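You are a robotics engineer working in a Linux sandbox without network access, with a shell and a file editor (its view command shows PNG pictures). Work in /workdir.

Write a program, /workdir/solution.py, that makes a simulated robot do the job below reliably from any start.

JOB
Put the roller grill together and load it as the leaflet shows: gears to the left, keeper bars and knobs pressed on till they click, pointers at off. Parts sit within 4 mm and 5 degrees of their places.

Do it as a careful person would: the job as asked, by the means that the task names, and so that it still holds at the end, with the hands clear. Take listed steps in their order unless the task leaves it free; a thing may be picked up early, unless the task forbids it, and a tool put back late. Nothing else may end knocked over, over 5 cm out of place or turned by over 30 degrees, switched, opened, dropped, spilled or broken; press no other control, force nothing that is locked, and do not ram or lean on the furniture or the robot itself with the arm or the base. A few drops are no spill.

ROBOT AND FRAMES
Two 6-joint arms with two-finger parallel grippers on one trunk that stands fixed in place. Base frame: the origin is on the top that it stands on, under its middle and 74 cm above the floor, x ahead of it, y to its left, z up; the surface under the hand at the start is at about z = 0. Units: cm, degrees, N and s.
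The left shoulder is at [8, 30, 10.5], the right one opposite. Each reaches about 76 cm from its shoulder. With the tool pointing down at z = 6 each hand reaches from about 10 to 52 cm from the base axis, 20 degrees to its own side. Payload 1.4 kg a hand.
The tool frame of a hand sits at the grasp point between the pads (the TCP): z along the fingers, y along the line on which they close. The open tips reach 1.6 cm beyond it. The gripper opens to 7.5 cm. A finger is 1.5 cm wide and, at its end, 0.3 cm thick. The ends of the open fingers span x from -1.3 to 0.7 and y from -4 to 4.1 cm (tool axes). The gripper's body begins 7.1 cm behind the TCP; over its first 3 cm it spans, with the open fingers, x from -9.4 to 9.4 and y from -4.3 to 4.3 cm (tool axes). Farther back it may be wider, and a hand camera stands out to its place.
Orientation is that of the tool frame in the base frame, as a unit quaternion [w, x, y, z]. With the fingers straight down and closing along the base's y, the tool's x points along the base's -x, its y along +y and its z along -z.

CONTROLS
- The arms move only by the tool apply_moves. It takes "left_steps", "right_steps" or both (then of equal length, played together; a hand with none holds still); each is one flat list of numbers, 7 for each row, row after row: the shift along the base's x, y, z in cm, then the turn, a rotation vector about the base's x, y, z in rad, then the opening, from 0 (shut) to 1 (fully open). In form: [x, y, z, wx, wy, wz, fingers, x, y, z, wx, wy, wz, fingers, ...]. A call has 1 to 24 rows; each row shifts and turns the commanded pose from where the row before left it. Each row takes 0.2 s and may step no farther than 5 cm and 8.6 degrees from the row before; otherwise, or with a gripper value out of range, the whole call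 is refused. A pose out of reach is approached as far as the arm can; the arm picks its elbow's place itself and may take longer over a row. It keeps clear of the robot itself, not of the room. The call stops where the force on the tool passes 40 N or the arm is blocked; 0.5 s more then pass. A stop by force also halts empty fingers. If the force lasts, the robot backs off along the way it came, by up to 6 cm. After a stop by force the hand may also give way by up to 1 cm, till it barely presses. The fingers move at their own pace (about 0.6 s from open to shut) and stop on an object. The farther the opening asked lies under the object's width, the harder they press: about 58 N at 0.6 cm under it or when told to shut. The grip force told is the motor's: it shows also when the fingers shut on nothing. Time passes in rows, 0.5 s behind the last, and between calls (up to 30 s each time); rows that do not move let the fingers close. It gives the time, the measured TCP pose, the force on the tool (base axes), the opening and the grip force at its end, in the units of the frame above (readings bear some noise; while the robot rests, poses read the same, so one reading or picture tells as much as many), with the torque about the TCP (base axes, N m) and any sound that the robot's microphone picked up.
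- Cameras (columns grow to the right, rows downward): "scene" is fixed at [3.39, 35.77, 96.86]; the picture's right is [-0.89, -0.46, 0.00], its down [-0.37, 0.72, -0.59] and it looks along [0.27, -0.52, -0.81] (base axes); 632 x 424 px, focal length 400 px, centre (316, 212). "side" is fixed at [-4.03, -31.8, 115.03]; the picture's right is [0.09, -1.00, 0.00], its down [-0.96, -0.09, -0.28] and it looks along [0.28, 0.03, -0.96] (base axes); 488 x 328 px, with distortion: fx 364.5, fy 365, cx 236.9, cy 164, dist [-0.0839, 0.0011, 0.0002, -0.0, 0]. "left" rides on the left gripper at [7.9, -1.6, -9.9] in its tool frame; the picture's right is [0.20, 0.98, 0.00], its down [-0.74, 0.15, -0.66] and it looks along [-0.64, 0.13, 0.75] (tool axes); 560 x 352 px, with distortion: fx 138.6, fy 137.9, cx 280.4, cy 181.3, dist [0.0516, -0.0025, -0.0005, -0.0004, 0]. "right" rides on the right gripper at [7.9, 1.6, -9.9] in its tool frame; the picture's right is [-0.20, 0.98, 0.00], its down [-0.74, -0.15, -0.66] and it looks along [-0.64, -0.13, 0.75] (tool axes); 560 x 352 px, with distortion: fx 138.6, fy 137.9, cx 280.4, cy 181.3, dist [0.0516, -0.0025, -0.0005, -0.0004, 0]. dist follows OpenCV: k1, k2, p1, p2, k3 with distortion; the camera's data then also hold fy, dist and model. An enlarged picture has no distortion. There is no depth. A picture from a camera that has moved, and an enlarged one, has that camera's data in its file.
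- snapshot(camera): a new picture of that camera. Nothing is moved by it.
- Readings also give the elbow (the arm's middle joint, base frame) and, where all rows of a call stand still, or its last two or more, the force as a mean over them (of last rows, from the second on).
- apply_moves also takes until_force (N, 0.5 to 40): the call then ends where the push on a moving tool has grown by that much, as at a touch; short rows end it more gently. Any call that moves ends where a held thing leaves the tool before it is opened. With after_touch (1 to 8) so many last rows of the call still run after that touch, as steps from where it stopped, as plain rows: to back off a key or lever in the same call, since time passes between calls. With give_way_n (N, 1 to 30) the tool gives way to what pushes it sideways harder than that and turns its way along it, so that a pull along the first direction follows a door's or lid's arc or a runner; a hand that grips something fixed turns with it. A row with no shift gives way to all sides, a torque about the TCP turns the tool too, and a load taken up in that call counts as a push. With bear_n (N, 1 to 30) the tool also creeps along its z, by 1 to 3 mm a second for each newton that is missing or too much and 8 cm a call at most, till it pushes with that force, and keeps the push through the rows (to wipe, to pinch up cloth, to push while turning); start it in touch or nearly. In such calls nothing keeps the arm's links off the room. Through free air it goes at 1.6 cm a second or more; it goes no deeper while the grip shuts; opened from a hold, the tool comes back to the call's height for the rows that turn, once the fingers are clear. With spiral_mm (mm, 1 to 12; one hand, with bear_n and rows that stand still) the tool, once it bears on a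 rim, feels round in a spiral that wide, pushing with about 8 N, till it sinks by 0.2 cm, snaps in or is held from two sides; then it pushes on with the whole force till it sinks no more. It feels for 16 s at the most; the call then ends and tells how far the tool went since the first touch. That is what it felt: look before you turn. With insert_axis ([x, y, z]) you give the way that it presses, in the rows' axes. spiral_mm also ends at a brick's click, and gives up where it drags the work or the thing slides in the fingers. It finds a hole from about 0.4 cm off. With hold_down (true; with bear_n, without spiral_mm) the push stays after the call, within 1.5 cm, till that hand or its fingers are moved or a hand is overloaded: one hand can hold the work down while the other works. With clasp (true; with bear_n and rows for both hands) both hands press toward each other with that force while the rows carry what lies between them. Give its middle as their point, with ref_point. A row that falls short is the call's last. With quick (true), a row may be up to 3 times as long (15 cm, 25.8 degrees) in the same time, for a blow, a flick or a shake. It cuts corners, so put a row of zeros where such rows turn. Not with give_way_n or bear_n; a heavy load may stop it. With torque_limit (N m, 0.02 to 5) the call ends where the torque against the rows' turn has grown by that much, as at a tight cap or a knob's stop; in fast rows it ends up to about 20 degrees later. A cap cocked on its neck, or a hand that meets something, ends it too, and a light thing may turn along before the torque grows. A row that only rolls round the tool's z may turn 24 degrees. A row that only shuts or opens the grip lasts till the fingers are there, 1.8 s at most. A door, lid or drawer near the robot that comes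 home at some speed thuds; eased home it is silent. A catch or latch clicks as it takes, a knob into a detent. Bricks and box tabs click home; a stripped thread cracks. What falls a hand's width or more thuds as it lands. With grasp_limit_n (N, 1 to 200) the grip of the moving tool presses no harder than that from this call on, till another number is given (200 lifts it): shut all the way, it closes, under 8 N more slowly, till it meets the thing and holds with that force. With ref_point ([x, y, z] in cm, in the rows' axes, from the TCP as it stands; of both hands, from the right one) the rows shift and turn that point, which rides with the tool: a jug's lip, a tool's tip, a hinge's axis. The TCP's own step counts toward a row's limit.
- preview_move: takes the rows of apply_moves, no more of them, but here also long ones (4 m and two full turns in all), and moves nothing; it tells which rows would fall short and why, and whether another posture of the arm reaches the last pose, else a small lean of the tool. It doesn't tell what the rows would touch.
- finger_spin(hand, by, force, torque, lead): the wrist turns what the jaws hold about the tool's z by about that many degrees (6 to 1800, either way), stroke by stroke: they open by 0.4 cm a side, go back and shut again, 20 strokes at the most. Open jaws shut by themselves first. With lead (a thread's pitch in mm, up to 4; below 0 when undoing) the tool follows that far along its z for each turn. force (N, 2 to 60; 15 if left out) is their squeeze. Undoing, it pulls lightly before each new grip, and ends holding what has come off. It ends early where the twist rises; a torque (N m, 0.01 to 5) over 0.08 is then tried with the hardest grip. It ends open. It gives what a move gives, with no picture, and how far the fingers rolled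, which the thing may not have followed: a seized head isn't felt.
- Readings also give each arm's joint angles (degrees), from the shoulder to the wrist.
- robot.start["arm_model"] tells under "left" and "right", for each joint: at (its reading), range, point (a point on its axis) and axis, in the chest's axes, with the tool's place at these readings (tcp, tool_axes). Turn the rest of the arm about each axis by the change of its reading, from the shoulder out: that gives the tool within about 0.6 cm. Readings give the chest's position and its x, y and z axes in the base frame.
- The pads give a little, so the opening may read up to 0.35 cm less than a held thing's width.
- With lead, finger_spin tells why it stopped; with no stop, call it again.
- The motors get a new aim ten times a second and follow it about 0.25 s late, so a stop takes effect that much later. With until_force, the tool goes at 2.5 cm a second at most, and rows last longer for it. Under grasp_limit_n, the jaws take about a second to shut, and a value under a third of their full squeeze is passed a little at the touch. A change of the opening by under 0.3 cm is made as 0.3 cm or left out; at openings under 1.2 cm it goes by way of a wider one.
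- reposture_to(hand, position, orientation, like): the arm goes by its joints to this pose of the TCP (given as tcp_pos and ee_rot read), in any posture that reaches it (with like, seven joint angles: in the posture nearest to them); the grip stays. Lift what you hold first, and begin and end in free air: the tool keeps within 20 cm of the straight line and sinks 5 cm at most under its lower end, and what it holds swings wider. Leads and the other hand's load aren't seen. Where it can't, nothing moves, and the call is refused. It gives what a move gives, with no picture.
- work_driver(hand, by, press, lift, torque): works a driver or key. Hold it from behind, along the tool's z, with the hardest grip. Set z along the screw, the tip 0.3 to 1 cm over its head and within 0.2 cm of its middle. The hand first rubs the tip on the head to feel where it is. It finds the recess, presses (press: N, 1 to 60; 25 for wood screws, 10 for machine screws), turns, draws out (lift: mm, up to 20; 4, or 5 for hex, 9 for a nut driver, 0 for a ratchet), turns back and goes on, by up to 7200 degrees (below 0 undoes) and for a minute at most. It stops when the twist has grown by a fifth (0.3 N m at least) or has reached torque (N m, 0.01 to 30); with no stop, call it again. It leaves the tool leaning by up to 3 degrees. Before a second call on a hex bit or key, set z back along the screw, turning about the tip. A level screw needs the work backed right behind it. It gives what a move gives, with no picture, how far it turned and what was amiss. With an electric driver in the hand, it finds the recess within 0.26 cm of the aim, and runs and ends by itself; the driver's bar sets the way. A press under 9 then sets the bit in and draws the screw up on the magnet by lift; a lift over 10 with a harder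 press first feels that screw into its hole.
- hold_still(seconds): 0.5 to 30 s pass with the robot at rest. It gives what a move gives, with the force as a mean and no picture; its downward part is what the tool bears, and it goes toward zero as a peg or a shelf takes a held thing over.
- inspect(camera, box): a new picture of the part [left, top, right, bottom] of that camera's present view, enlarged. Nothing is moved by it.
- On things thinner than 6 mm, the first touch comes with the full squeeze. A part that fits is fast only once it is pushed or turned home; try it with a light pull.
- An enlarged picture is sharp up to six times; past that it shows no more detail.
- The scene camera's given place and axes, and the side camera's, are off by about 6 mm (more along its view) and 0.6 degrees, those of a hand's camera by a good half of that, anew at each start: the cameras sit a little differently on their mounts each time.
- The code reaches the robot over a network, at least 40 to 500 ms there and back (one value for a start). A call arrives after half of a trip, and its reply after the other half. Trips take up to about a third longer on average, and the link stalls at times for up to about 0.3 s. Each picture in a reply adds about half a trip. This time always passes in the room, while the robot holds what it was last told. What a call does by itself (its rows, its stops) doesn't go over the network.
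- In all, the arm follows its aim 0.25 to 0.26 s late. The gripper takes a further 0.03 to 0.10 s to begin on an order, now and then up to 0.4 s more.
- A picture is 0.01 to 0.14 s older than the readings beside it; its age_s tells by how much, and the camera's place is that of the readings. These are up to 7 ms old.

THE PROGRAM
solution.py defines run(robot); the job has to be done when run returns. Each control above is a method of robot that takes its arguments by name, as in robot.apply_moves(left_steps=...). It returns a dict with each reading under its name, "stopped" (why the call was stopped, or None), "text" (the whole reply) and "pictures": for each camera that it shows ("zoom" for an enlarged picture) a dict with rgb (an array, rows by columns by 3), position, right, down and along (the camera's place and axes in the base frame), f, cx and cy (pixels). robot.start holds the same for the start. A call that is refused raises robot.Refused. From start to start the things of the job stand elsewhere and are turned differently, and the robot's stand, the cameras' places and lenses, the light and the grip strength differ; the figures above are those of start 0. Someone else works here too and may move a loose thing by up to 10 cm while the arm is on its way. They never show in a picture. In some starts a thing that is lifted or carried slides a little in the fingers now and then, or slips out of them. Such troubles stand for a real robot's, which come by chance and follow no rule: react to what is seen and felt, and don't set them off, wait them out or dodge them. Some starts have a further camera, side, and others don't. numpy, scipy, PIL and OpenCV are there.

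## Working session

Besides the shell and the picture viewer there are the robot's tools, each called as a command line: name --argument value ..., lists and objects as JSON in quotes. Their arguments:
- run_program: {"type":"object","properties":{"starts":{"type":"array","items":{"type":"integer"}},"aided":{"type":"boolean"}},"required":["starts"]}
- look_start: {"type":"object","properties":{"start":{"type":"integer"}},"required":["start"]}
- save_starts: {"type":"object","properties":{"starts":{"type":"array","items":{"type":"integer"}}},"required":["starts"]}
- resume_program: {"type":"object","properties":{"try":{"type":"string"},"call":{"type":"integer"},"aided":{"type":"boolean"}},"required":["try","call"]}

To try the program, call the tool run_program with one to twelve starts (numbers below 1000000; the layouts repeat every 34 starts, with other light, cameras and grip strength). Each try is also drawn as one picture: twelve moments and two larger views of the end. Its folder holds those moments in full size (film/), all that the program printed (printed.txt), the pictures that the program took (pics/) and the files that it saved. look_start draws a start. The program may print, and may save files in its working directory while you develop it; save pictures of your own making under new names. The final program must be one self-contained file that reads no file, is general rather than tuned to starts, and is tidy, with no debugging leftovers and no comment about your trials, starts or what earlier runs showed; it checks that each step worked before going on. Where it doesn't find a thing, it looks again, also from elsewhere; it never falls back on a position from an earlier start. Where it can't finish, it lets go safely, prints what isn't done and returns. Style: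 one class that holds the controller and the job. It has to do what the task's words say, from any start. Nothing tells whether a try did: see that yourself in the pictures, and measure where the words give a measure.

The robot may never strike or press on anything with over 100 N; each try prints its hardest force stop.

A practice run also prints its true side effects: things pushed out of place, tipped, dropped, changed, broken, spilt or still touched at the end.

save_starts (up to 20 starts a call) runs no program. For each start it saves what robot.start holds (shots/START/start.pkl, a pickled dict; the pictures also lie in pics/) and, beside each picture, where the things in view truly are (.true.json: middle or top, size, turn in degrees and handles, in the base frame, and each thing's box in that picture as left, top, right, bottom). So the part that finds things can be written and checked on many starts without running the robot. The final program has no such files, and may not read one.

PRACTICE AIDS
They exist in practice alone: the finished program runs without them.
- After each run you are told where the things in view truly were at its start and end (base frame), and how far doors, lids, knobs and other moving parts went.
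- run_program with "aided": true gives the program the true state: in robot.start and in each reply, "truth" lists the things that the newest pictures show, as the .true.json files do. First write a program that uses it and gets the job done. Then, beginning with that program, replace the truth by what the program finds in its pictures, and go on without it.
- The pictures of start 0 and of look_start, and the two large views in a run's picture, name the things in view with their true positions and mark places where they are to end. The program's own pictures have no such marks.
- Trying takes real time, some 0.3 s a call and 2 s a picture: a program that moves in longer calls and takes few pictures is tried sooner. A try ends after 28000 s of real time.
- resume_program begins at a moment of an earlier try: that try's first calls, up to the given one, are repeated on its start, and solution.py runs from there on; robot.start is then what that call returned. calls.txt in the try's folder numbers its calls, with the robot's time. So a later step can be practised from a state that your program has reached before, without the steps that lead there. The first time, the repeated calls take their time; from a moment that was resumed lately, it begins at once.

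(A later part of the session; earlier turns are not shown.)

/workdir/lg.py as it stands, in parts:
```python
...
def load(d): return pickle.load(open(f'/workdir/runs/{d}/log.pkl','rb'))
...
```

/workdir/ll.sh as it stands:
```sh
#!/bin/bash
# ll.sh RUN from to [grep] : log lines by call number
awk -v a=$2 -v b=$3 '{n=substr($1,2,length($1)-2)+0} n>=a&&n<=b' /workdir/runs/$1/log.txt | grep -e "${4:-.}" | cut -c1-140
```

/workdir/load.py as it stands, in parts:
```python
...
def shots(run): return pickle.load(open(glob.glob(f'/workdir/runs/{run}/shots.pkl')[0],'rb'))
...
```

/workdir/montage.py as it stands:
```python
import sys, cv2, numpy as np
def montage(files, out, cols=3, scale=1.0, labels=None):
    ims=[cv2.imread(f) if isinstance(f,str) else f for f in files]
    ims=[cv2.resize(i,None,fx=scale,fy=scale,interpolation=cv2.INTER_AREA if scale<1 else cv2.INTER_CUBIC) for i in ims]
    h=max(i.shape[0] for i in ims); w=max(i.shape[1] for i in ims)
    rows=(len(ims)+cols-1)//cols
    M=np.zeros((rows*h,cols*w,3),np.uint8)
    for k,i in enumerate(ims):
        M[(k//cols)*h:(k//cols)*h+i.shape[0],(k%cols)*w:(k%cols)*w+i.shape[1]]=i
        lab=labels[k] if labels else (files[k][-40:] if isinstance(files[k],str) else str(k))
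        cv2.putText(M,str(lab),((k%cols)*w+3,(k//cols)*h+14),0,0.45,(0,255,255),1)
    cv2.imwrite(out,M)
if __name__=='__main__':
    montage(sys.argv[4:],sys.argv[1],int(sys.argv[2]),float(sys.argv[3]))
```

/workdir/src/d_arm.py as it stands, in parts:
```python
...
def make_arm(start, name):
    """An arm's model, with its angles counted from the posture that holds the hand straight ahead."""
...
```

```bash
cd /workdir && cat src/e_move.py src/d_arm.py
```

```text
# ---------------------------------------------------------------- the controller and the job

LIFT = 3.5
RELAY_COST = 5
HOPELESS = 60
Setback = RuntimeError


def require(condition, trouble):
    if not condition:
        raise Setback(trouble)


class GrillBuilder:
    """Moves the arms, keeps track of what the hand cameras have seen, and does the job."""

    def __init__(self, robot):
        self.robot = robot
        self.random = np.random.default_rng(0)
        self.arms = [make_arm(robot.start, name) for name in ("left", "right")]
        self.grill = make_thing(GRILL, pose(35 * X))
        self.table, self.focus = block((-6, 74), (-40, 40), (-50, 50)), 35 * X
        self.things, self.ghosts, self.tried, self.trouble = [], [], [], None
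        self.latched = self.grill_known = False
        self.state = self.state_doubt = None
        self.unseen = [block((17, 75), (-200, 200), (0, 11.5)), block((47, 75), (-200, 200), (0, 18)), block((55, 75), (-200, 200), (0, 28))]
        self.note(robot.start)
        for arm in self.arms:
            arm.aim = arm.angles.copy()

    def attempt(self, step, *arguments):
        """Runs a step and tells whether it worked."""
        try:
            step(*arguments)
        except Setback as trouble:
            self.trouble = trouble
            return False
        return True

    def other(self, arm):
        return self.arms[arm is self.arms[0]]

    def forget(self, thing):
        self.things = [other for other in self.things if other is not thing]

    def loose(self, *kinds):
        return [thing for thing in self.things if thing.seat is None and any(thing.kind is kind for kind in kinds)]

    def seated(self, *kinds):
        return [thing for thing in self.things if thing.seat is not None and any(thing.kind is kind for kind in kinds)]

    # ------------------------------------------------------------ moving

    def note(self, reply):
        self.reply = reply
        for sound in re.findall("snap|click|pop", " ".join(re.findall("^heard.*", reply["text"], re.MULTILINE))):
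            self.latched = sound != "pop"
        for arm in self.arms:
            arm.readings = arm.signs * (np.radians(reply[f"{arm.name}_joint angles"])[JOINTS] - STRAIGHT_AHEAD)
            arm.angles = arm.readings + arm.offsets
            arm.hand = tool_at(arm, arm.angles)
            arm.width = reply[f"{arm.name}_width"]
            if arm.load:
                arm.load.pose = arm.hand @ arm.load.grip

    def send(self, arm, aims, **options):
        """Commands these joint readings one after the other; false if the robot stopped on the way."""
        dense = []
        for first, last in itertools.pairwise([arm.aim, *aims]):
            step = twist(inverse(tool_at(arm, first)) @ tool_at(arm, last))
            dense += list(np.linspace(first, last, int(max(length(step[:3]) / 4.3, length(step[3:]) / 0.135)) + 2)[1:])
        for part in np.array_split(dense, (len(dense) + 23) // 24):
            self.note(self.robot.apply_moves(**{f"{arm.name}_steps": rows_through(arm, part).ravel().tolist()}, **options))
            stopped, short = self.reply["stopped"], "out of reach" in self.reply["text"]
            arm.aim = part[-1]
            if stopped or short:
                for each in self.arms:
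                    self.settle(each)
                break
        if arm.load and ("left the tool" in str(stopped) or arm.width < arm.load.width - 0.7):
            thing, arm.load = arm.load, None
            self.forget(thing)
            self.focus = thing.pose[:3, 3] * (1, 1, 0)
            raise Setback(f"the {thing.kind.name} slipped out of the fingers")
        return not (stopped or short)

    def settle(self, arm):
        """Makes the pose that an arm has reached its commanded one; a stop leaves the commands of both arms in doubt."""
        arm.aim = arm.readings
        place = {name: self.reply[f"{arm.name}_{key}"] for name, key in (("position", "tcp_pos"), ("orientation", "ee_rot"), ("like", "joint angles"))}
        with contextlib.suppress(self.robot.Refused):
            self.note(self.robot.reposture_to(hand=arm.name, **{name: list(map(float, value)) for name, value in place.items()}))

    def drive(self, arm, path):
        """Leads the joints through these angles, aiming past each by the lag that its friction causes."""
        aims, reached, ways = [arm.aim], arm.angles, np.zeros(6)
        for angles in path:
            moving = np.abs(angles - reached) > 0.07 * DEGREE
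            ways = np.where(moving, np.sign(angles - reached), ways)
            reached = np.where(moving, angles, reached)
            aim = np.clip(angles - arm.offsets + np.where(ways > 0, arm.lags[1], arm.lags[0]), *arm.limits)
            aims.append(np.where(moving, aim, aims[-1]))
        require(self.send(arm, aims[1:]), f"the {arm.name} arm met something")
        for lags, way in zip(arm.lags, (-1, 1)):
            seen = way * np.clip(way * (arm.aim - arm.readings), -0.5 * FRICTION, 3 * FRICTION)
            lags += 0.8 * (ways == way) * (seen - lags)

    def miss(self, arm, angles):
        """How far the hand is from where these angles would put it."""
        return length(twist(inverse(arm.hand) @ tool_at(arm, angles)) * (1, 1, 1, 8, 8, 8))

    def slide(self, arm, tool, pace):
        """Moves the hand straight to a pose, by at most pace cm in a row."""
        way = twist(inverse(arm.hand) @ tool)
        path, spare = angles_for(arm, arm.hand @ untwist(eased(length(way * (1, 1, 1, 15, 15, 15)) / pace)[:, None] * way))
        require(spare.min() > -3 * DEGREE, f"the {arm.name} arm is at the end of its reach")
        self.drive(arm, path)

    def lift(self, arm, rise):
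        """Raises the hand in a straight line as far as it reaches, and for the rest by the shoulder alone."""
        rises = rise * eased(rise / 0.9)
        path, spare = angles_for(arm, backed_off(arm.hand, rises[:, None], bool(arm.load)))
        count = np.cumprod(spare > 0).sum()
        start, risen = (path[count - 1], rises[count - 1]) if count else (arm.angles, 0)
        self.drive(arm, [*path[:count], *(leaned_back(arm, start, height - risen) for height in rises[count:])])

    def steer(self, arm, grip, goal, tolerance, tries):
        """Brings a frame that rides with the hand to a pose whose z is the way in.

        Small misses are made up by shoulder and wrist alone, which place the hand more finely than the other joints.
        """
        def misses(angles):
            return twist(inverse(goal) @ tool_at(arm, angles) @ grip) * (1, 1, 0.6, 3, 3, 10)

        fine = np.eye(6)[[1, 3, 4, 5]]
        for _ in range(tries):
            miss = misses(arm.angles)
            if length(miss) < tolerance:
                break
            slopes = (misses(arm.angles + 1e-4 * fine) - miss) / 1e-4
            angles = arm.angles - np.linalg.lstsq(slopes.T, miss, rcond=None)[0] @ fine
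            if length(misses(angles)) < 0.7 * tolerance and np.abs(angles - arm.angles).max() < 3 * DEGREE and room(arm, angles) > 0:
                self.drive(arm, np.linspace(arm.angles, angles, 3)[1:])
            else:
                self.slide(arm, goal @ inverse(grip), 0.7)

    def bear(self, arm, point, force):
        """Pushes straight down through a point with about this force, by the give of the joints; false if it is stopped."""
        rise = carry(tool_at(arm, arm.angles + 1e-4 * np.eye(6)) @ inverse(arm.hand), point)[:, 2] - point[2]
        gives = -force * rise / 1e-4 / 100 / STIFFNESS
        return self.send(arm, np.linspace(arm.aim, arm.readings + gives + FRICTION * np.tanh(gives / FRICTION), 6)[1:])

    def set_fingers(self, arm, opening, force=200):
        arm.opening = min(opening, FULL_WIDTH)
        self.send(arm, [arm.aim], grasp_limit_n=force)

    def clearance(self, arm, angles, opening, load=None, ignored=None, floor=0.0, planned=False):
        """For stacked joint angles: where the beads of hand, load and arm are, and how far from any obstacle.

        The first joint's axis is an obstacle for the wrist, as the arm is hard to steer there.
        For a move that is only planned, the other arm counts as parked.
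        """
        balls = hand_beads(arm, opening)
        if load:
            balls = np.vstack([balls, np.c_[carry(load.grip, load.kind.balls[:, :3]), load.kind.balls[:, 3]]])
        moves, as_read = links(arm, angles), links(arm, angles - arm.offsets)
        points, radii = carry(moves[5] @ arm.tool, balls[:, :3]), balls[:, 3]
        own = np.min([distance(carry(inverse(as_read[link]) @ as_read[5] @ arm.tool, balls[:, :3]), blocks)
                      for link, blocks in arm_blocks(arm)[:2]], axis=0)
        limbs, radius = link_beads(arm, moves)
        points = np.concatenate([points, limbs], axis=-2)
        gaps = points[..., 2] - floor
        gaps[..., :len(radii)] = np.minimum(gaps[..., :len(radii)], own)
        gaps[..., -2] = np.minimum(gaps[..., -2], length(limbs[..., -2, :2] - arm.points[0, :2]) - 0.5)
        other = self.other(arm)
        obstacles = [(np.eye(4), ROOM + self.unseen)]
        obstacles += [(links(other, other.parked if planned else other.angles)[link], np.add(blocks, 1.5 * np.eye(7)[6]))
                      for link, blocks in arm_blocks(other)]
        obstacles += [(thing.pose, thing.kind.blocks) for thing in self.things if thing is not load and thing is not ignored]
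        for place, blocks in obstacles:
            local = carry(inverse(place), points.reshape(-1, 3)).reshape(points.shape)
            near = distance(local, [around(blocks)]) < 8
            gaps[near] = np.minimum(gaps[near], distance(local[near], blocks))
        return points, gaps - np.r_[radii, np.full(limbs.shape[-2], radius)]

    def routes(self, arm, goal, margin):
        """Curves of joint angles to the goal that keep off all obstacles, the more direct ones first."""
        shares = np.r_[0, eased(22)]
        weights = np.c_[(1 - shares) ** 3, 3 * shares * (1 - shares) ** 2, 3 * shares ** 2 * (1 - shares), shares ** 3]
        for scatter in (0, 0.1, 0.2, 0.3, 0.3, 0.45, 0.45, 0.6, 0.6, 0.9, 0.9, 1.2, 1.2):
            knots = np.tile(np.linspace(arm.angles, goal, 4), (20 if scatter else 1, 1, 1))
            knots[:, 1:3] += scatter * self.random.normal((0, -0.7, -0.2, 0.3, 0, 0), (0.4, 0.6, 0.6, 0.7, 0.4, 0.6), (len(knots), 2, 6))
            knots[:, 1:3] = np.clip(knots[:, 1:3], *(arm.limits + arm.offsets + [[4 * DEGREE], [-4 * DEGREE]]))
            curves = weights @ knots
            points, gaps = self.clearance(arm, curves, arm.opening, arm.load)
            leaving, nearing = (gaps[:, [end]] - 0.3 + 0.25 * length(points - points[:, [end]]) for end in (0, -1))
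            clear = (gaps > np.minimum(margin, np.minimum(leaving, nearing))).all((1, 2))
            if clear.any():
                yield curves[np.where(clear, length(np.diff(points, axis=1)).sum((1, 2)), np.inf).argmin()]

    def allowed(self, arm, curve):
        """Whether the robot would follow a curve of joint angles to its end."""
        rows = rows_through(arm, np.clip(curve[2::2] - arm.offsets, *arm.limits))
        try:
            return "fall short" not in self.robot.preview_move(**{f"{arm.name}_steps": rows.ravel().tolist()})["text"]
        except self.robot.Refused:
            return False

    def travel(self, arm, goals):
        """Takes the arm to the first of these postures to which there is a free way; a hand that is hemmed in is raised first."""
        curves = (curve for margin in (3, 1.2) for goal in goals for curve in itertools.islice(self.routes(arm, goal, margin), 3))
        curve = next((curve for curve in curves if self.allowed(arm, curve)), None)
        if curve is None and len(goals) and arm.hand[2, 3] < 18:
            self.lift(arm, 5)
            return self.travel(arm, goals)
        require(curve is not None, f"there is no free way for the {arm.name} arm")
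        tools = tool_at(arm, curve)
        steps = twist(inverse(tools[:-1]) @ tools[1:])
        rows = np.r_[0, np.cumsum(np.maximum(length(steps[:, :3]) / 4, length(steps[:, 3:]) / 0.125) + 1e-6)]
        legs = int(rows[-1] / 14) + 1
        for leg in range(legs):
            marks = (leg + eased(rows[-1] / legs)) * rows[-1] / legs
            self.drive(arm, np.transpose([np.interp(marks, rows, angles) for angles in curve.T]))
        for _ in range(2):
            if self.miss(arm, curve[-1]) > 0.8:
                self.drive(arm, curve[-1:])

    def park(self, arm):
        """Folds an arm up, turned away from the other one."""
        if self.miss(arm, arm.parked) > 4:
            self.travel(arm, [arm.parked])

    def hover(self, arm, tool):
        """Takes the hand to a pose a little above this one."""
        self.park(self.other(arm))
        angles, spare = angles_for(arm, pose(np.outer((4, 0, 1), Z)) @ tool)
        goals = np.array([angles[0], leaned_back(arm, angles[1], 4), angles[2]])[spare > 0]
        self.travel(arm, goals[self.clearance(arm, goals, arm.opening, arm.load)[1].min(1) > 0])

# ---------------------------------------------------------------- the arms

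JOINTS = [0, 1, 3, 4, 5, 6]
STRAIGHT_AHEAD = np.array([0, 0, 90, 0, 90, 0]) * DEGREE
FRICTION = np.array([0.45, 1.3, 1.0, 1.2, 1.2, 0.9]) * DEGREE
STIFFNESS = np.array([80, 80, 80, 10, 10, 10])
FINGER_BEADS = 48
ARM_DOUBT = spread(0.07, 0.003)
VIEW_DOUBT = spread(0.2, 0.006)
ARM_ERRORS = np.r_[np.array([1, 0.7, 0.7, 3, 2, 2]) * DEGREE, 0.3, 0.3, 0.4, [0.4 * DEGREE] * 3, 1, 1, 0.2]
GRIP_DOUBT = np.diag([0.4, 0.12, 0.3, 0.015, 0.05, 0.02]) ** 2


def make_arm(start, name):
    """An arm's model, with its angles counted from the posture that holds the hand straight ahead."""
    model = start["arm_model"][name]
    chest = frame(start["chest position"], np.transpose(start["chest axes"]))
    tool = chest @ frame(model["tcp"], Rotation.from_matrix(np.transpose(model["tool_axes"])).as_matrix())
    arm = Record(name=name, points=carry(chest, model["point"])[JOINTS], offsets=np.zeros(6), shift=np.zeros(3),
                 axes=unit(np.array(model["axis"])[JOINTS] @ chest[:3, :3].T))
    moves = links(arm, STRAIGHT_AHEAD - np.radians(model["at"])[JOINTS])
    arm.points = np.array([carry(move, point) for move, point in zip(moves, arm.points)])
    arm.signs = np.sign([(move[:3, :3] @ axis).sum() for move, axis in zip(moves, arm.axes)])
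    arm.axes = np.array([Z, Y, Y, Y, Z, X])
    arm.tool = moves[5] @ tool
    arm.wrist = np.r_[arm.points[4, :2], arm.points[5, 2]]
    arm.limits = np.sort((np.radians(model["range"])[JOINTS] - STRAIGHT_AHEAD[:, None]) * arm.signs[:, None]).T
    arm.limits[0, 2] = -62 * DEGREE
    arm.parked = np.array([np.sign(arm.points[0, 1]) * 65, -8, 0, 65, 0, 0]) * DEGREE
    arm.mount = arm.given_mount = inverse(tool) @ camera_pose(start["pictures"][name])
    arm.lags = np.array([-FRICTION, FRICTION])
    arm.opening, arm.load, arm.views = FULL_WIDTH, None, []
    return arm


def links(arm, angles):
    """How each of the six links has moved at these joint angles."""
    turns = turn(angles[..., None] * arm.axes)
    hinges = frame(arm.points - (turns @ arm.points[..., None])[..., 0], turns)
    hinges[..., 0, :3, 3] += arm.shift
    return list(itertools.accumulate(np.moveaxis(hinges, -3, 0), np.matmul))


def tool_at(arm, angles):
    return links(arm, angles)[5] @ arm.tool


def angles_for(arm, tools):
    """The joint angles for tool poses, and how far they keep from the joints' ends (negative: out of reach)."""
    moves = tools @ inverse(arm.tool)
    wrist = carry(moves, arm.wrist) - arm.points[0] - arm.shift
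    swing = np.arctan2(wrist[..., 1], wrist[..., 0])
    rest = turn(-swing[..., None] * Z) @ moves[..., :3, :3]
    pitch = np.arctan2(-rest[..., 2, 0], rest[..., 0, 0])
    shoulder, upper, fore, hand = np.diff(np.vstack([arm.points[:4], arm.wrist]), axis=0) @ (1, 0, -1j)
    span = length(wrist[..., :2]) - 1j * wrist[..., 2] - shoulder - hand * np.exp(1j * pitch)
    cosine = (abs(span) ** 2 - abs(upper) ** 2 - abs(fore) ** 2) / (2 * abs(upper * fore))
    elbow = np.arccos(np.clip(cosine, -1, 1)) - np.angle(fore / upper)
    lean = np.angle(span / (upper + fore * np.exp(1j * elbow)))
    angles = np.stack([swing, lean, elbow, pitch - lean - elbow, np.arcsin(np.clip(rest[..., 1, 0], -1, 1)),
                       np.arctan2(-rest[..., 1, 2], rest[..., 1, 1])], axis=-1)
    return angles, room(arm, angles)


def room(arm, angles):
    readings = angles - arm.offsets
    return np.minimum(readings - arm.limits[0], arm.limits[1] - readings).min(-1)


def hand_beads(arm, width):
    """The fingers, the gripper's body and its camera as balls in the tool frame."""
    levels = [(1.45, -0.8, 0.28, 3), (0.8, -1.3, 0.36, 3), (0.1, -1.85, 0.45, 3), (-0.6, -2.4, 0.54, 3),
              (-1.7, -3.35, 1.0, 4), (-2.9, -4.4, 1.47, 4), (-4.1, -5.4, 1.95, 4)]
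    blade = np.vstack([box(np.linspace(back, 0.7, count), [width / 2 + thick], [z]) for z, back, thick, count in levels])
    body = [box(np.linspace(-8.2, -0.4, 4), np.linspace(-half, half, 4), [z]) for half, z in ((width / 2 + 1.5, -6.5), (4, -8.6))]
    camera = carry(arm.mount, -1.8 * Z)
    return np.vstack([beads(blade), beads(blade * (1, -1, 1)), beads(np.vstack(body), 1.3), beads([camera], 2.6),
                      beads(np.linspace(camera, (-4.4, 0, -13), 5)[1:-1], 1.2), beads([(-4.4, 0, -13)], 3.6)])


def link_beads(arm, moves):
    """Upper arm, forearm and wrist as balls, for links that have moved like this."""
    upper, fore = np.linspace(*arm.points[1:3], 6)[1:], np.linspace(*arm.points[2:4], 6)[1:]
    return np.concatenate([carry(moves[1], upper), carry(moves[2], fore), carry(moves[3], [arm.wrist, arm.wrist + 6.5 * Z])], axis=-2), 4.5


def arm_blocks(arm):
    """An arm as an obstacle: its foot, its upper arm and the rest, each as (link, blocks)."""
    foot, shoulder, elbow, wrist = arm.points[:4]
    return [(0, [block(*np.transpose([foot - 6 * Z, foot + 4 * Z]), 5.9)]), (1, [block(*np.transpose([shoulder, elbow]), 5.3)]),
            (2, [block(*np.transpose([elbow, wrist]), 4.5)]),
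            (5, [block(*np.transpose([arm.wrist + (0, -5, -12), arm.wrist + (17, 5, 4)]), 2)])]


def backed_off(tools, rise, upright=False):
    """Tool poses that are raised by so much: upright, or else drawn up and a little back in the plane of the fingers."""
    return pose(rise * (Z if upright else unit(Z - tools[..., 2:3, 1] * tools[..., :3, 1] - 0.6 * tools[..., :3, 2]))) @ tools


def leaned_back(arm, angles, rise):
    """The joint angles after the shoulder alone has raised the hand by so much."""
    return angles - np.eye(6)[1] * rise / max(length(tool_at(arm, angles)[:2, 3] - arm.points[0, :2]), 20)


def rows_through(arm, aims):
    """The rows of apply_moves that lead an arm's command on through these joint readings."""
    tools = tool_at(arm, np.vstack([arm.aim, aims]))
    return np.c_[np.diff(tools[:, :3, 3], axis=0), twist(tools[1:] @ inverse(tools[:-1]))[:, 3:], np.full(len(aims), arm.opening / FULL_WIDTH)]


def eased(rows):
    """Shares of a way that begin and end gently, where the longest step is about 1 / rows of it."""
    count = int(1.5 * rows) + 2
    return (1 - np.cos(np.arange(1, count + 1) * np.pi / count)) / 2
```

```bash
cd /workdir && cat src/b_shapes.py; for s in 31; do grep -h "SETBACK\|STOP\|INJECT\|GIVEUP\|astray v\|pop\|PLAN" runs/038_start$s/log.txt | cut -c1-170 | sed -n '5,70p'; done
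```

```text
# ---------------------------------------------------------------- the things of the job

FLOOR, WALL_TOP, PANEL_TOP, SLOT_FLOOR, PITCH, BAY_MIDDLE = 1.2, 10.0, 10.05, 7.36, 3.6, 3.8
WALLS = (-6.5, 14.1)
FULL_WIDTH = 7.5
SHAFTS = ((-11.0, 5.4), (-11.0, -4.2))


def grill_solids():
    solids = [(box((-14.8, 14.8), (-10.5, 10.5), (0.55, FLOOR)), ANY),
              (rounded((-14.8, -7.2), (-10.5, 10.5), (FLOOR, PANEL_TOP), 0.45), REDDISH),
              (box((-5.8, 13.4), (9.85, 10.5), (FLOOR, 4.95)), ANY)]
    for middle in WALLS:
        xs = (middle - 0.69, middle + 0.69)
        solids.append((box(xs, (-10.5, 10.5), (FLOOR, SLOT_FLOOR)), ANY))
        for k in range(-3, 3):
            foot = np.clip((k * PITCH + 0.45, (k + 1) * PITCH - 0.45), -10.3, 10.3)
            outer = np.abs(foot) > 10
            foot = np.where(outer, np.sign(foot) * 10.5, foot)
            top = np.where(outer, foot, foot + (0.28, -0.28))
            solids.append((np.vstack([box(xs, foot, (SLOT_FLOOR, WALL_TOP - 0.38)), box(xs, top, (WALL_TOP,))]), ANY))
        solids += [(lathe([(WALL_TOP, 0.3), (10.67, 0.3), (10.92, 0.18)], at=(middle, y, 0), sides=16), ANY) for y in (-9.3, 9.3)]
    for x, y in SHAFTS:
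        solids.append((lathe([(PANEL_TOP, 0.28), (11.08, 0.28)], at=(x, y, 0), sides=16), np.negative(REDDISH)))
        tick = box((1.88, 2.37), (-0.06, 0.06), (-0.001, 0.001))
        solids += [(carry(pose((x, y, PANEL_TOP), -Z * (k + 2) * np.pi / 4), tick), (0, 0.7, 0.7)) for k in range(7)]
    return solids


def pan_solids():
    corner = lathe([(-1.2, 0.5), (-1.08, 0.73), (-0.8, 0.9), (0.78, 0.9)])
    body = (box((-8.27, 8.27), (-7.7, 9.5), [0])[:, None] + corner).reshape(-1, 3)
    return [(body, ANY), (rounded((-2.2, 2.2), (-10.4, -8.6), (-1.15, 1.22), 0.3), DARK)]


def roller_solids():
    return [(lathe([(-8.6, 1.31), (9.15, 1.31), (9.3, 1.16)], 0), ANY), (lathe([(-9.3, 1.52), (-8.6, 1.52)], 0), DARK),
            (lathe([(-10.8, 0.34), (-9.3, 0.34)], 0, sides=16), ANY), (lathe([(9.3, 0.34), (10.8, 0.34)], 0, sides=16), ANY)]


def keeper_solids():
    holes = [lathe([(z - 0.001, 0.44), (z + 0.001, 0.44)], at=(0, y, 0), sides=16) for y in (-9.3, 9.3) for z in (-0.69, 0.69)]
    return [(points, DARK) for points in [box((-0.8, 0.8), (-10.5, 10.5), (-0.69, 0.69))] + holes]


def knob_solids():
    return [(lathe([(-1, 1.55), (-0.5, 1.55), (0.72, 1.5), (0.84, 1.465), (0.93, 1.375), (0.965, 1.25)]), DARK),
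            (box((-0.125, 0.125), (-1.37, -0.17), (0.98, 0.99)), BRIGHT),
            (np.vstack([box((-0.125, 0.125), (-1.63, -radius), [z]) for z, radius in ((-0.84, 1.55), (0.76, 1.5))]), BRIGHT)]


def shows_pointer(knob, eye):
    """Whether a knob's pointer, on its top or at its side, shows well enough from an eye to tell its heading."""
    way = unit(carry(inverse(knob), eye[:3, 3]))
    return way[2] > 0.5 or way[1] < -0.55


def knob_grasps(pitches, cost, sink):
    """Grasps of a knob; the more they lean, the more it matters that the pointer faces the hand camera."""
    grasps = make_grasps((0, 0, 0), range(0, 360, 15), pitches, [(0, cost)], sink)
    return [(tool, cost + max(tool[1, 0] / length(tool[:2, 0]) + 0.5, 0) * (0.5 + 6 * length(tool[:2, 2]) ** 2)) for tool, cost in grasps]


def bratwurst_solids():
    caps = [(end * (5.6 + 1.1 * np.sin(a)), 1.07 * np.cos(a)) for end in (-1, 1) for a in np.radians([0, 20, 40, 60, 80])]
    return [(lathe(caps, 0), REDDISH)]


def finger_solids(width):
    """The two blades of a gripper that is open by this width, in its tool frame."""
    tip = box((-0.8, 0.7), (0.03, 0.28), (1.45,))
    neck = box((-2.4, 0.7), (0.04, 0.54), (-0.6,))
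    root = box((-6.5, 0.7), (0.36, 2.46), (-5.35,))
    return [((np.vstack(piece) + Y * width / 2) * (1, side, 1), DARK) for side in (-1, 1) for piece in ((tip, neck), (neck, root))]


def gripper_solids(width):
    body = [box((-9.4, 0.8), (-width / 2 - 2.7, width / 2 + 2.7), (-7.3, -5.35)), box((-9.4, 0.4), (-5.2, 5.2), (-10, -7.3)),
            lathe([(-22, 3), (-10, 3)], at=(-4.4, 0, 0), sides=8)]
    return finger_solids(width) + [(points, DARK) for points in body]


def along(axis, half, count):
    return np.linspace(-half, half, count)[:, None] * axis


def make_grasps(centre, yaws, pitches, offsets, sink):
    """Ways to hold a thing near a point, each as (tool pose in its frame, cost).

    The fingers close along y turned by a yaw and lean about that line by a pitch. Their tips reach sink below
    the centre. The offsets, each with its cost, move the grasp towards the hand camera's side.
    """
    grasps = []
    for yaw, pitch, (offset, cost) in itertools.product(np.radians(yaws), np.radians(pitches), offsets):
        tips = carry(spins(Y, np.pi - pitch), [(-0.8, 0, 1.5), (0.7, 0, 1.5), (-0.05, 0, 1.5)])
        shift = (-offset - tips[2, 0] / 2, 0, -sink - tips[:, 2].min())
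        grasps.append((pose(centre, yaw * Z) @ pose(shift, (np.pi - pitch) * Y), cost + (pitch / 0.7) ** 2))
    return grasps


def pan_wall_grasps():
    walls = (((-9.05, 0.9, 0), 90), ((9.05, 0.9, 0), 90), ((0, 10.3, 0), 0))
    return [grasp for centre, yaw in walls
            for grasp in make_grasps(centre, (yaw, yaw + 180), (-15, 0, 15, 30), [(0, 2), (4, 3), (-4, 3)], 0.55)]


def make_kind(name, solids, spacing, blocks, grasps=(), makeshifts=(), **more):
    """A kind of thing. Beside its shape, its grasps and the blocks that stand for it as an obstacle, it has:

    makeshifts: further grasps, which serve only to move it about on the table;
    height, raised, lean: how high its middle lies over the table, how much higher on a stand, and how unevenly;
    flips, round: the turns that leave it the same, and whether any turn about its x axis does;
    turns: the turns that are hard to tell apart from afar; sure: the score of a fit that shows it for sure;
    fallen: its shapes where it has fallen over; toned: whether its tone still tells it apart in a hand; balls: what stands for it there;
    width, gap, play: how wide it is between the fingers, and how much wider they open to take it and to let it go;
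    seats, stops: its places in the grill, and the offsets from them at which it is lined up on the way in;
    drop: how far over its seat it is let go; clicks: whether it is pressed home; slack: how far off its seat it may end.
    """
    usual = dict(height=0.0, raised=0.0, lean=0.01, flips=spins(Z, [0]), turns=spins(Z, [0]), round=False, sure=0.73,
                 fallen=[], toned=True, squeeze=200, gap=1.5, play=1.0, seats=[None], drop=0.0, clicks=False, slack=0.45)
    every = [*grasps, *makeshifts]
    return Record(name=name, shape=make_shape(solids, spacing), blocks=blocks, grasps=np.array([tool for tool, _ in every]),
                  costs=np.array([cost for _, cost in every]), barred=np.repeat([0, np.inf], [len(grasps), len(makeshifts)]),
                  **{**usual, **more})


PITCHES = (-30, -20, -10, 0, 8, 16, 24, 32, 39, 45)
BOTH_WAYS = spins(Z, [0, np.pi])
GRILL = make_kind(
    "grill", grill_solids(), 0.4,
    [block((-14.8, 14.8), (-10.5, 10.5), (0, FLOOR)), block((-14.8, -5.8), (-10.5, 10.5), (0, WALL_TOP)),
     block((13.4, 14.8), (-10.5, 10.5), (0, WALL_TOP)), block((-5.8, 13.4), (9.85, 10.5), (0, 5)),
     *[block((x, x), (y, y), (WALL_TOP, 10.8), 0.3) for x, y in (*SHAFTS, *itertools.product(WALLS, (-9.3, 9.3)))]])
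LEAFLET = make_kind(
    "leaflet", [(box((-21.2, 21.2), (0, 0.1), (0, 30)), BRIGHT)], 1.0,
    [block((-21.2, 21.2), (-0.3, 0.6), (0, 30)), block((-12, 12), (0, 16), (0, 30))])
REST = make_kind(
    "roller rest", [(box((-7.5, 7.5), (-12, 12), (-0.35, 0.35)), WOODEN)], 0.4,
    [block((-7.5, 7.5), (-12, 12), (-0.35, 0.35)), *[block((x - 0.7, x + 0.7), (-11.8, 11.8), (0, 2.45)) for x in (-6, 6)]],
    height=0.35, flips=BOTH_WAYS, sure=0.58)
BOARD = make_kind(
    "sausage board", [(box((-6, 6), (-9, 9), (-0.3, 0.3)), BRIGHT)], 0.4,
    [block((-6, 6), (-9, 9), (-0.3, 0.3)), *[block((x - 0.5, x + 0.5), (-9, 9), (0, 1.9)) for x in (-4, 4)]],
    height=0.3, flips=BOTH_WAYS, sure=0.58)
PAN = make_kind(
    "drip pan", pan_solids(), 0.4, [block((-9.15, 9.15), (-8.6, 10.4), (-1.2, 0.8)), block((-2.2, 2.2), (-10.4, -8.6), (-1.2, 1.2))],
    make_grasps((0, -9.43, 0), (0, 180), (-10, -5, 0, 5, 10, 20, 30, 40), [(0, 0), (1.2, 0.2), (-1.2, 0.2)], 0.6),
    pan_wall_grasps(), height=1.2, sure=0.75, width=2.0, play=1.6, drop=0.3, slack=0.3,
    balls=beads(np.vstack([box(np.linspace(-8.2, 8.2, 5), np.linspace(-7.6, 9.4, 5), [-0.2]), [(0, -9.5, 0)]]), 0.95),
    seats=pose([(BAY_MIDDLE, -0.87, FLOOR + 1.2)]), stops=[(0, -1.2, 9), (0, -1.2, 4.5), (0, -1.2, 0.7), (0, 0, 0.15)])
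ROLLER = make_kind(
    "roller", roller_solids(), 0.3, [block((-8.2, 8.4), (0, 0), (0, 0), 1.31)],
    make_grasps((0, 0, 0), (0, 180), PITCHES, [(2, 0), (3.5, 0.6), (0, 1.5)], 0.85),
    make_grasps((0, 0, 0), (0, 180), PITCHES[3:], [(6, 4), (-6, 4)], 0.85),
    height=1.4, raised=1.3, turns=BOTH_WAYS, round=True, sure=0.68, width=2.6, play=0.6,
    balls=np.vstack([beads(along(X, 7.9, 9), 1.31), beads(along(X, 10.5, 2), 0.35)]),
    seats=pose([(BAY_MIDDLE, k * PITCH, 7.7) for k in (2, 1, 0, -1, -2)]), stops=[(0, 0, 4.15)])
KEEPER = make_kind(
    "keeper bar", keeper_solids(), 0.3, [block((-0.8, 0.8), (-10.5, 10.5), (-0.7, 0.7))],
    make_grasps((0, 0, 0), (90, -90), PITCHES, [(2, 0), (4, 0.8), (0, 1.5)], 0.35),
    make_grasps((0, 0, 0), (90, -90), PITCHES[3:], [(7, 4), (-7, 4)], 0.35),
    height=0.7, flips=BOTH_WAYS, sure=0.74, width=1.6, clicks=True,
    fallen=[make_shape([(carry(spins(Y, np.pi / 2), points), tone) for points, tone in keeper_solids()])],
    balls=beads(along(Y, 9.9, 13), 0.7), seats=pose([(x, 0, WALL_TOP + 0.7) for x in WALLS]), stops=[(0, 0, 1.35)])
KNOB = make_kind(
    "knob", knob_solids(), 0.15, [block((0, 0), (0, 0), (-0.6, -0.4), 1.57)],
    knob_grasps(PITCHES[2:], 0, 0.5),
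    [(tool @ spins(X, roll * DEGREE), cost) for roll in (-20, -10, 10, 20) for tool, cost in knob_grasps(PITCHES[-2:], 4, 0.4)],
    height=1.0, turns=spins(Z, np.radians(range(0, 360, 20))), sure=0.7, toned=False, width=3.1, clicks=True,
    balls=beads(box((-0.4, 0.4), (-0.4, 0.4), [0]), 1.0), seats=pose([(x, y, PANEL_TOP + 0.96) for x, y in SHAFTS]),
    stops=[(0, 0, 1.25)])
BRATWURST = make_kind(
    "bratwurst", bratwurst_solids(), 0.3, [block((-5.6, 5.6), (0, 0), (0, 0), 1.1)],
    make_grasps((0, 0, 0), (0, 180), PITCHES, [(0, 0), (1.5, 0.8), (-1.5, 1), (3, 4), (-3, 4)], 0.55),
    height=1.1, raised=1.0, lean=0.05, flips=BOTH_WAYS, round=True, sure=0.77, toned=False, squeeze=4,
    width=2.2, gap=0.9, play=0.8, drop=0.35, slack=0.3,
    balls=beads(along(X, 5.6, 7), 1.1), seats=pose([(BAY_MIDDLE, k * PITCH, 9.3) for k in (1.5, 0.5, -0.5, -1.5)]), stops=[(0, 0, 1)])
PARTS = [PAN, ROLLER, KEEPER, KNOB, BRATWURST]
STANDS = [REST, BOARD]
RACKS = [(ROLLER, along(Y, 9.6, 5)), (BRATWURST, along(Y, 6.6, 4))]
FINGERS = make_kind("fingers", finger_solids(FULL_WIDTH), 0.3, [])
FEET = [block((2, 10), (y - 10, y + 10), (0, 2)) for y in (-30, 30)]
ROOM = [block((75, 99), (-200, 200), (0, 200)), block((-3, -3), (0, 0), (0, 60), 6), block((0, 0), (0, 0), (0, 9), 5.7)]


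def make_thing(kind, place, score=1.0):
    """A thing in the room, with the score of its latest sighting. Once it is in the grill, seat is its pose there."""
    return Record(kind=kind, pose=place, score=score, seat=None)


def bounds(kind, place, margin):
    """The corners of a box around a thing, with a margin at its sides."""
    return carry(place, kind.shape.corners + np.sign(kind.shape.corners) * (margin, margin, min(margin, 1)))


def overlap(first, second):
    """Whether two things would fill the same space."""
    if any(thing.kind.name in (REST.name, BOARD.name) for thing in (first, second)):
        return False
    return any(distance(carry(inverse(a.pose) @ b.pose, b.kind.balls[:, :3]), a.kind.blocks).min() < 0.6
               for a, b in ((first, second), (second, first)))


def offset(kind, place, goal):
    """The shift and the turn by which a thing misses a goal, as far as they make a difference."""
    return min((twist(inverse(goal) @ place @ flip) * (1, 1, 1, not kind.round, 1, 1) for flip in kind.flips),
               key=lambda numbers: abs(numbers[5]))


def levelled(kind, place):
    """The pose without a round thing's idle turn about its own axis, or without a flat thing's slight, unreal tilt."""
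    if kind.round:
        side = unit(np.cross(Z, place[:3, 0]))
        return frame(place[:3, 3], np.c_[place[:3, 0], side, np.cross(place[:3, 0], side)])
    return pose(place[:3, 3], heading(place) * Z) if place[2, 2] > np.cos(2.5 * DEGREE) else place


def alike(kind):
    """The turns that leave a thing looking the same."""
    return (kind.flips[:, None] @ spins(X, np.radians(range(-60, 61, 10) if kind.round else [0]))).reshape(-1, 4, 4)


[123] PLAN drip pan right 7.93 [25.1 -7.1 0.7 85] relay [19.1 -5.1 1.2 -15]
[143] PLAN drip pan left 1.00 [19.1 -5.2 1.5 -14]
[151] PLAN drip pan left 0.94 [19.4 -5.3 1.1 -15]
[223] PLAN roller left 0.54 [7.4 46.1 1.9 -36]
[228] PLAN roller left 0.63 [32.5 51.5 2.9 -80]
[269] PLAN roller left 0.61 [7.4 46.1 1.9 -36]
[272] PLAN roller left 0.80 [37.4 51.9 2.7 -80]
[317] PLAN roller left 0.75 [7.4 46.1 1.9 -36]
[320] PLAN roller left 1.59 [7.4 46.1 1.9 -36]
[363] PLAN roller left 11.95 [28 50.3 2.8 -80]
[367] PLAN roller left 5.83 [27.9 50 2.9 100]
[395] SETBACK in mount : the roller hangs up @ mount present line_up guide
[419] SETBACK in mount : the roller hangs up @ mount present line_up guide
[441] SETBACK in mount : the roller hangs up @ mount present line_up guide
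[449] SETBACK in bring : the roller hangs up @ mount mount present line_up guide
[469] PLAN roller left 0.39 [17 67.6 2.1 1]
[474] SETBACK in bring : the roller isn't where it was seen @ fetch approach sight_loose sight_loose
[482] PLAN roller left 0.58 [17.3 71.8 1.7 -177]
[531] PLAN roller left 1.64 [23.1 49.8 2.9 -80]
[615] PLAN keeper bar left 5.10 [31.5 -21.7 0.8 91]
[620] PLAN keeper bar right 4.14 [32.1 -21 0.2 92] relay [26 -4.5 0.7 92]
[802] STOP stopped in row 4 (left hand): the force on the tool passed its limit at 40 N (the readings are from after the stop); the commanded
[804] SETBACK in hover : the left arm met something @ park travel travel travel travel travel travel travel travel travel travel travel travel t
[804] PLAN keeper bar left 5.89 [32.1 -21 0.2 92]
[814] SETBACK in bring : the left arm is at the end of its reach @ fetch grasp steer steer slide
[824] PLAN keeper bar right 3.92 [33.4 -30.7 0.6 119] relay [26 -4.5 0.7 79]
[843] PLAN keeper bar left 0.27 [26 -4.6 0.9 79]
[889] PLAN keeper bar right 1.13 [32.3 -20.9 0.9 92]
[895] PLAN keeper bar right 1.13 [32 -21.2 0.3 92]
[910] INJECT keeper bar [33.83 -18.65 6.39 -0.2 0.1 -87.4] in grill frame [39.96 -3.18 6.44]
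[914] SETBACK in mount : the keeper bar slipped out of the fingers @ mount present hover travel travel drive send
[920] SETBACK in bring : the keeper bar slipped out of the fingers @ 
[934] PLAN keeper bar right 2.22 [33.3 -19.4 0.7 91]
[967] PLAN knob left 11.42 [60.8 61.9 0.7 124] relay [8 63.5 1 104]
[975] PLAN knob left 12.54 [61 61.7 1.2 127] relay [8 63.5 1 127]
[991] INJECT knob [53.05 68.4 3.94 1.9 0.2 126.7] in grill frame [-45.78 21.63 4.22]
[995] SETBACK in bring : the knob slipped out of the fingers @ fetch lay_down hover travel travel drive send
[1003] PLAN knob left 6.05 [62.9 55.9 1.1 -177]
[1055] PLAN knob left 10.29 [53.1 69.1 1 119] relay [17 -4.5 1 -41]
[1059] PLAN knob left 10.59 [52.9 69.1 1.1 130] relay [17 -4.5 1 -30]
[1084] PLAN knob left 0.37 [17.1 -4.8 1.2 -30]
[1123] PLAN bratwurst left 3.38 [53.3 -2.8 1.4 -1]
[1128] PLAN bratwurst left 3.38 [53.4 -2.9 2.4 -1]
[1146] INJECT bratwurst [46.74 3.35 18.8 -15.7 -5.1 -33.2] in grill frame [18.91 11.1 18.86]
[1150] SETBACK in mount : the bratwurst slipped out of the fingers @ mount present hover travel travel drive send
[1155] SETBACK in bring : the bratwurst slipped out of the fingers @ 
[1162] PLAN bratwurst left 1.83 [39.2 -7.5 1.2 45]
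[1179] STOP stopped in row 7 (left hand): the held thing left the tool; the commanded pose is now the measured one
[1181] SETBACK in mount : the bratwurst slipped out of the fingers @ mount present hover travel travel drive drive send
[1185] SETBACK in bring : the bratwurst slipped out of the fingers @ 
[1193] PLAN bratwurst left 1.99 [41.4 -6.9 1.3 50]
[1232] PLAN bratwurst right 4.33 [55.6 -27.5 1.1 28]
[1274] PLAN bratwurst right 3.43 [53.7 -11.4 2 0]
[1278] PLAN bratwurst right 3.41 [53.1 -12 2 -1]
[1294] SETBACK in mount : the right arm is at the end of its reach @ mount present guide steer steer slide
[1306] SETBACK in mount : the right arm is at the end of its reach @ mount present guide steer steer slide
[1318] SETBACK in mount : the right arm is at the end of its reach @ mount present guide steer steer slide
[1324] SETBACK in bring : the right arm is at the end of its reach @ mount mount present guide steer steer slide
[1350] PLAN bratwurst left 1.38 [25.9 -4.4 1.2 175]
[1384] PLAN bratwurst right 10.55 [64.8 -5 1.3 99]
[1392] PLAN bratwurst right 10.47 [64.4 -5.4 1 98]
```

```bash
cd /workdir && ./ll.sh 038_start31 612 626 | cut -c1-200; grep -n "" runs/038_start31/calls.txt | sed -n '615,640p' | cut -c1-220; grep -v NOTALL runs/038_start31/log.txt | awk -F'[][]' '$2>=626 && $2<=826' | cut -c1-200 | head -30
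```

```text
[612]  v115 roller 0.76/0.35 [-0.01 0.03 0.03 0 -0 -0.5]
[612]  v115 roller 0.77/0.35 [-0.04 0.03 0.25 0 0.9 -0.4]
[612]  v115 grill 0.70/0.41 [-0.03 0.07 -0.03 0.1 0.2 -0.1]
[612]  seat [0.07 0.02 0.16 -0 0.2 -0.5]
[613]   fingers 3.20 -> 3.20 0.10
[615]  v116 grill 0.72/0.60 [-0.22 0.04 0.09 0.2 0 0.4]
[615]  v116 roller 0.78/0.64 [0.05 0.07 0.04 0 -0.2 -0.2]
[615] CHECK roller [0.05 0.07 0.04 0 -0.2 -0.2]
[615] PLAN keeper bar left 5.10 [31.5 -21.7 0.8 91]
[620]  v117 first [0.7, 0.78, 0.73] [0.76 -0.57 -0.42 1.8 -9.2 0.9]
[620] PLAN keeper bar right 4.14 [32.1 -21 0.2 92] relay [26 -4.5 0.7 92]
[621] TEXT left hand would fall short: row 1, 2, 3, 4 (row 1: the arm can't take that pose from this posture; short by 1.8 cm and 5.0 degree
[621] NOTALLOWED
[622] TEXT left hand would fall short: row 1, 2, 3, 4, 5 (row 1: the arm can't take that pose from this posture; short by 2.4 cm and 6.0 deg
[622] NOTALLOWED
[623] TEXT left hand would fall short: row 1, 2, 3 (row 1: the arm can't take that pose from this posture; short by 1.7 cm and 5.0 degrees; 
[623] NOTALLOWED
[624] TEXT left hand would fall short: row 1, 2, 3, 4 (row 1: the arm can't take that pose from this posture; short by 1.8 cm and 5.0 degree
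[624] NOTALLOWED
[625] TEXT left hand would fall short: row 1, 2, 3, 4 (row 1: the arm can't take that pose from this posture; short by 1.7 cm and 5.0 degree
[625] NOTALLOWED
[626] TEXT left hand would fall short: row 1, 2, 3 (row 1: the arm can't take that pose from this posture; short by 1.8 cm and 5.0 degrees; 
[626] NOTALLOWED
615:615 1096.3 s inspect
616:616 1097.6 s preview_move
617:617 1102.6 s apply_moves
618:618 1103.6 s apply_moves
619:619 1103.8 s preview_move
620:620 1104.1 s inspect
621:621 1108.0 s preview_move
622:622 1108.4 s preview_move
623:623 1108.8 s preview_move
624:624 1109.1 s preview_move
625:625 1109.5 s preview_move
626:626 1109.9 s preview_move
627:627 1112.9 s apply_moves
628:628 1113.2 s preview_move
629:629 1113.6 s preview_move
630:630 1114.0 s preview_move
631:631 1114.3 s preview_move
632:632 1114.7 s preview_move
633:633 1115.1 s preview_move
634:634 1117.9 s apply_moves
635:635 1118.2 s preview_move
636:636 1118.6 s preview_move
637:637 1119.0 s preview_move
638:638 1119.3 s preview_move
639:639 1119.7 s preview_move
640:640 1120.1 s preview_move
[626] TEXT left hand would fall short: row 1, 2, 3 (row 1: the arm can't take that pose from this posture; short by 1.8 cm and 5.0 degrees; another posture of th
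[628] TEXT left hand would fall short: row 1, 2, 3, 4 (row 1: the arm can't take that pose from this posture; short by 1.0 cm and 3.0 degrees; another posture of
[629] TEXT left hand would fall short: row 1, 2, 3 (row 1: the arm can't take that pose from this posture; short by 1.0 cm and 3.0 degrees; another posture of th
[630] TEXT left hand would fall short: row 1, 2, 3, 4 (row 1: the arm can't take that pose from this posture; short by 0.9 cm and 3.0 degrees; another posture of
[631] TEXT left hand would fall short: row 1, 2, 3, 4 (row 1: the arm can't take that pose from this posture; short by 1.0 cm and 3.0 degrees; another posture of
[632] TEXT left hand would fall short: row 1, 2, 3 (row 1: the arm can't take that pose from this posture; short by 0.8 cm and 3.0 degrees; another posture of th
[633] TEXT left hand would fall short: row 1, 2, 3 (row 1: the arm can't take that pose from this posture; short by 1.0 cm and 3.0 degrees; another posture of th
[635] TEXT left hand would fall short: row 1, 2, 3, 4 (row 1: the arm can't take that pose from this posture; short by 1.0 cm and 3.0 degrees; another posture of
[636] TEXT left hand would fall short: row 1, 2, 3 (row 1: the arm can't take that pose from this posture; short by 1.0 cm and 3.0 degrees; another posture of th
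[637] TEXT left hand would fall short: row 1, 2, 3, 4 (row 1: the arm can't take that pose from this posture; short by 1.0 cm and 3.0 degrees; another posture of
[638] TEXT left hand would fall short: row 1, 2, 3, 4 (row 1: the arm can't take that pose from this posture; short by 1.0 cm and 3.0 degrees; another posture of
[639] TEXT left hand would fall short: row 1, 2, 3, 4 (row 1: the arm can't take that pose from this posture; short by 0.9 cm and 3.0 degrees; another posture of
[640] TEXT left hand would fall short: row 1, 2, 3 (row 1: the arm can't take that pose from this posture; short by 1.0 cm and 3.0 degrees; another posture of th
[642] TEXT left hand would fall short: row 1, 2, 3, 4 (row 1: the arm can't take that pose from this posture; short by 1.7 cm and 4.0 degrees; another posture of
[643] TEXT left hand would fall short: row 1, 2, 3, 4 (row 1: the arm can't take that pose from this posture; short by 1.7 cm and 4.0 degrees; another posture of
[644] TEXT left hand would fall short: row 1, 2, 3 (row 1: the arm can't take that pose from this posture; short by 1.5 cm and 4.0 degrees; another posture of th
[645] TEXT left hand would fall short: row 1, 2, 3, 4 (row 1: the arm can't take that pose from this posture; short by 1.7 cm and 4.0 degrees; another posture of
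[646] TEXT left hand would fall short: row 1, 2, 3, 4 (row 1: the arm can't take that pose from this posture; short by 1.6 cm and 4.0 degrees; another posture of
[647] TEXT left hand would fall short: row 1, 2, 3, 4 (row 1: the arm can't take that pose from this posture; short by 1.5 cm and 4.0 degrees; another posture of
[649] TEXT left hand would fall short: row 1, 2, 3, 4 (row 1: the arm can't take that pose from this posture; short by 1.6 cm and 4.0 degrees; another posture of
[650] TEXT left hand would fall short: row 1, 2, 3, 4 (row 1: the arm can't take that pose from this posture; short by 1.6 cm and 4.0 degrees; another posture of
[651] TEXT left hand would fall short: row 1, 2, 3, 4 (row 1: the arm can't take that pose from this posture; short by 1.6 cm and 4.0 degrees; another posture of
[652] TEXT left hand would fall short: row 1, 2, 3, 4 (row 1: the arm can't take that pose from this posture; short by 1.6 cm and 4.0 degrees; another posture of
[653] TEXT left hand would fall short: row 1, 2, 3, 4 (row 1: the arm can't take that pose from this posture; short by 1.6 cm and 4.0 degrees; another posture of
[654] TEXT left hand would fall short: row 1, 2, 3, 4 (row 1: the arm can't take that pose from this posture; short by 1.5 cm and 4.0 degrees; another posture of
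[656] TEXT left hand would fall short: row 1, 2, 3, 4 (row 1: the arm can't take that pose from this posture; short by 1.6 cm and 4.0 degrees; another posture of
[657] TEXT left hand would fall short: row 1, 2, 3, 4 (row 1: the arm can't take that pose from this posture; short by 1.7 cm and 5.0 degrees; another posture of
[658] TEXT left hand would fall short: row 1, 2, 3 (row 1: the arm can't take that pose from this posture; short by 1.8 cm and 5.0 degrees; another posture of th
[659] TEXT left hand would fall short: row 1, 2, 3, 4 (row 1: the arm can't take that pose from this posture; short by 1.6 cm and 4.0 degrees; another posture of
[660] TEXT left hand would fall short: row 1, 2, 3, 4 (row 1: the arm can't take that pose from this posture; short by 1.7 cm and 5.0 degrees; another posture of
```

```bash
cd /workdir && grep -v "NOTALL\|TEXT" runs/038_start31/log.txt | awk -F'[][]' '$2>=760 && $2<=826' | cut -c1-200 | head -30; grep TEXT runs/038_start31/log.txt | awk -F'[][]' '$2<620' | cut -c1-170 | head; cat > t48.py <<'E'
import pickle,sys,numpy as np
from load import *
np.set_printoptions(precision=1,suppress=True,linewidth=170)
S=pickle.load(open(f'runs/{sys.argv[1]}/shots.pkl','rb'))
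for i in map(int,sys.argv[2:]):
    s=S[i]; print(i,s['call'],s['arm'],'read',np.degrees(s['readings']),'off',np.degrees(s['offsets']),'hand',s['hand'][:3,3],s['hand'][:3,2])
E
python t48.py 038_start31 116 117 118 119; python - <<'E'
import pickle,numpy as np
from load import *
st=pickle.load(open('/workdir/shots/34/start.pkl','rb'))
a=make_arm(st,'left'); print(np.degrees(a.limits)); print(st['arm_model']['left']['range'])
E
```

```text
[802] STOP stopped in row 4 (left hand): the force on the tool passed its limit at 40 N (the readings are from after the stop); the commanded
[803] SETTLE [0 0.1 -0.2 0.1 0 0] time: 1242.1|left_tcp_pos: [28.23, -20.55, 2.17]|left_ee_rot: [0.141, -0.024, 0.
[804] SETTLE [0 0 0 0 0 0] time: 1243.1|left_tcp_pos: [28.24, -20.55, 2.18]|left_ee_rot: [0.141, -0.024, 0.
[804] SETBACK in hover : the left arm met something @ park travel travel travel travel travel travel travel travel travel travel travel travel t
[804] PLAN keeper bar left 5.89 [32.1 -21 0.2 92]
[810]  v118 first [0.75] [-0.17 -0.38 0.35 -0.3 -0.8 0.1]
[812]   steer 2/0.4 [-0.78 -0.42 -0.6 1.3 -1.1 -1.2] z 6.11 F [0 -5 1]
[813]  v119 keeper 0.75/0.90 [0.22 0.22 0.35 -0.5 -2 0]
[814]   steer 1/0.2 [-0.02 -0.05 -0.03 2.4 -0.7 -0.3] z 3.80 F [-0 3 -0]
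[814] SETBACK in bring : the left arm is at the end of its reach @ fetch grasp steer steer slide
[818]  v120 grill 0.77/0.77 [-0.02 0.09 0.03 -0.1 -0.4 0.5]
[818] GRILL moved [-0.14 -0.02 -0.09 -0.2 -0 0.2]
[824] survey v121 [32 -21 0] missing [0, 0, 0, 0, 0, 0, 0]
[824] FOUND knob[60.8 61.9 0.7 124]0.84 keep[32.3 -20.9 0.9 92]0.84 brat[55.3 -27.1 1 29]0.85 brat[53.2 -2.8 1.4 0]0.84 knob[63.4 55.5 0.9 170]0.77 brat[53.3 -11.7 1.3 0]0.84 keep[33.4 -30.7 0.6 119]0
[824] PLAN keeper bar right 3.92 [33.4 -30.7 0.6 119] relay [26 -4.5 0.7 79]
[228] TEXT left hand would fall short: row 3 (row 3: the arm would meet the robot's body; short by 0.7 cm and 0.0 degrees; no clear posture reaches the last pose
[272] TEXT left hand would fall short: row 3 (row 3: the arm would meet the robot's body; short by 0.7 cm and 0.0 degrees; no clear posture reaches the last pose
[320] TEXT left hand would fall short: row 3 (row 3: the arm would meet the robot's body; short by 0.6 cm and 0.0 degrees; no clear posture reaches the last pose
116 615 left read [ -18.6   -9.1   23.5   74.7  -10.  -110.2] off [ 0.5  0.  -0.  -1.3 -0.5  0.1] hand [28.2 15.5 13.4] [-0.  -0.2 -1. ]
117 620 left read [-65.8  59.  -65.8  74.8  11.7 -66.5] off [ 0.5  0.  -0.  -1.3 -0.5  0.1] hand [ 29.1 -21.4   9.8] [ 0.3 -0.3 -0.9]
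118 810 left read [-72.8  54.6 -51.6  63.9  41.9 -69.4] off [ 0.5  0.  -0.  -1.3 -0.5  0.1] hand [ 30.8 -21.1   9.3] [ 0.7 -0.1 -0.7]
119 813 left read [-72.8  62.6 -60.4  68.7  42.6 -68.9] off [ 0.5  0.  -0.  -1.3 -0.5  0.1] hand [ 31.1 -21.3   6.1] [ 0.7 -0.  -0.7]
[[-173.  -88.  -62.  -88.  -88. -118.]
 [ 148.  118.   85.   88.   88.  118.]]
[[-148.0, 173.0], [-88.0, 118.0], [0.0, 0.0], [2.0, 175.0], [-88.0, 88.0], [2.0, 178.0], [-118.0, 118.0]]
```

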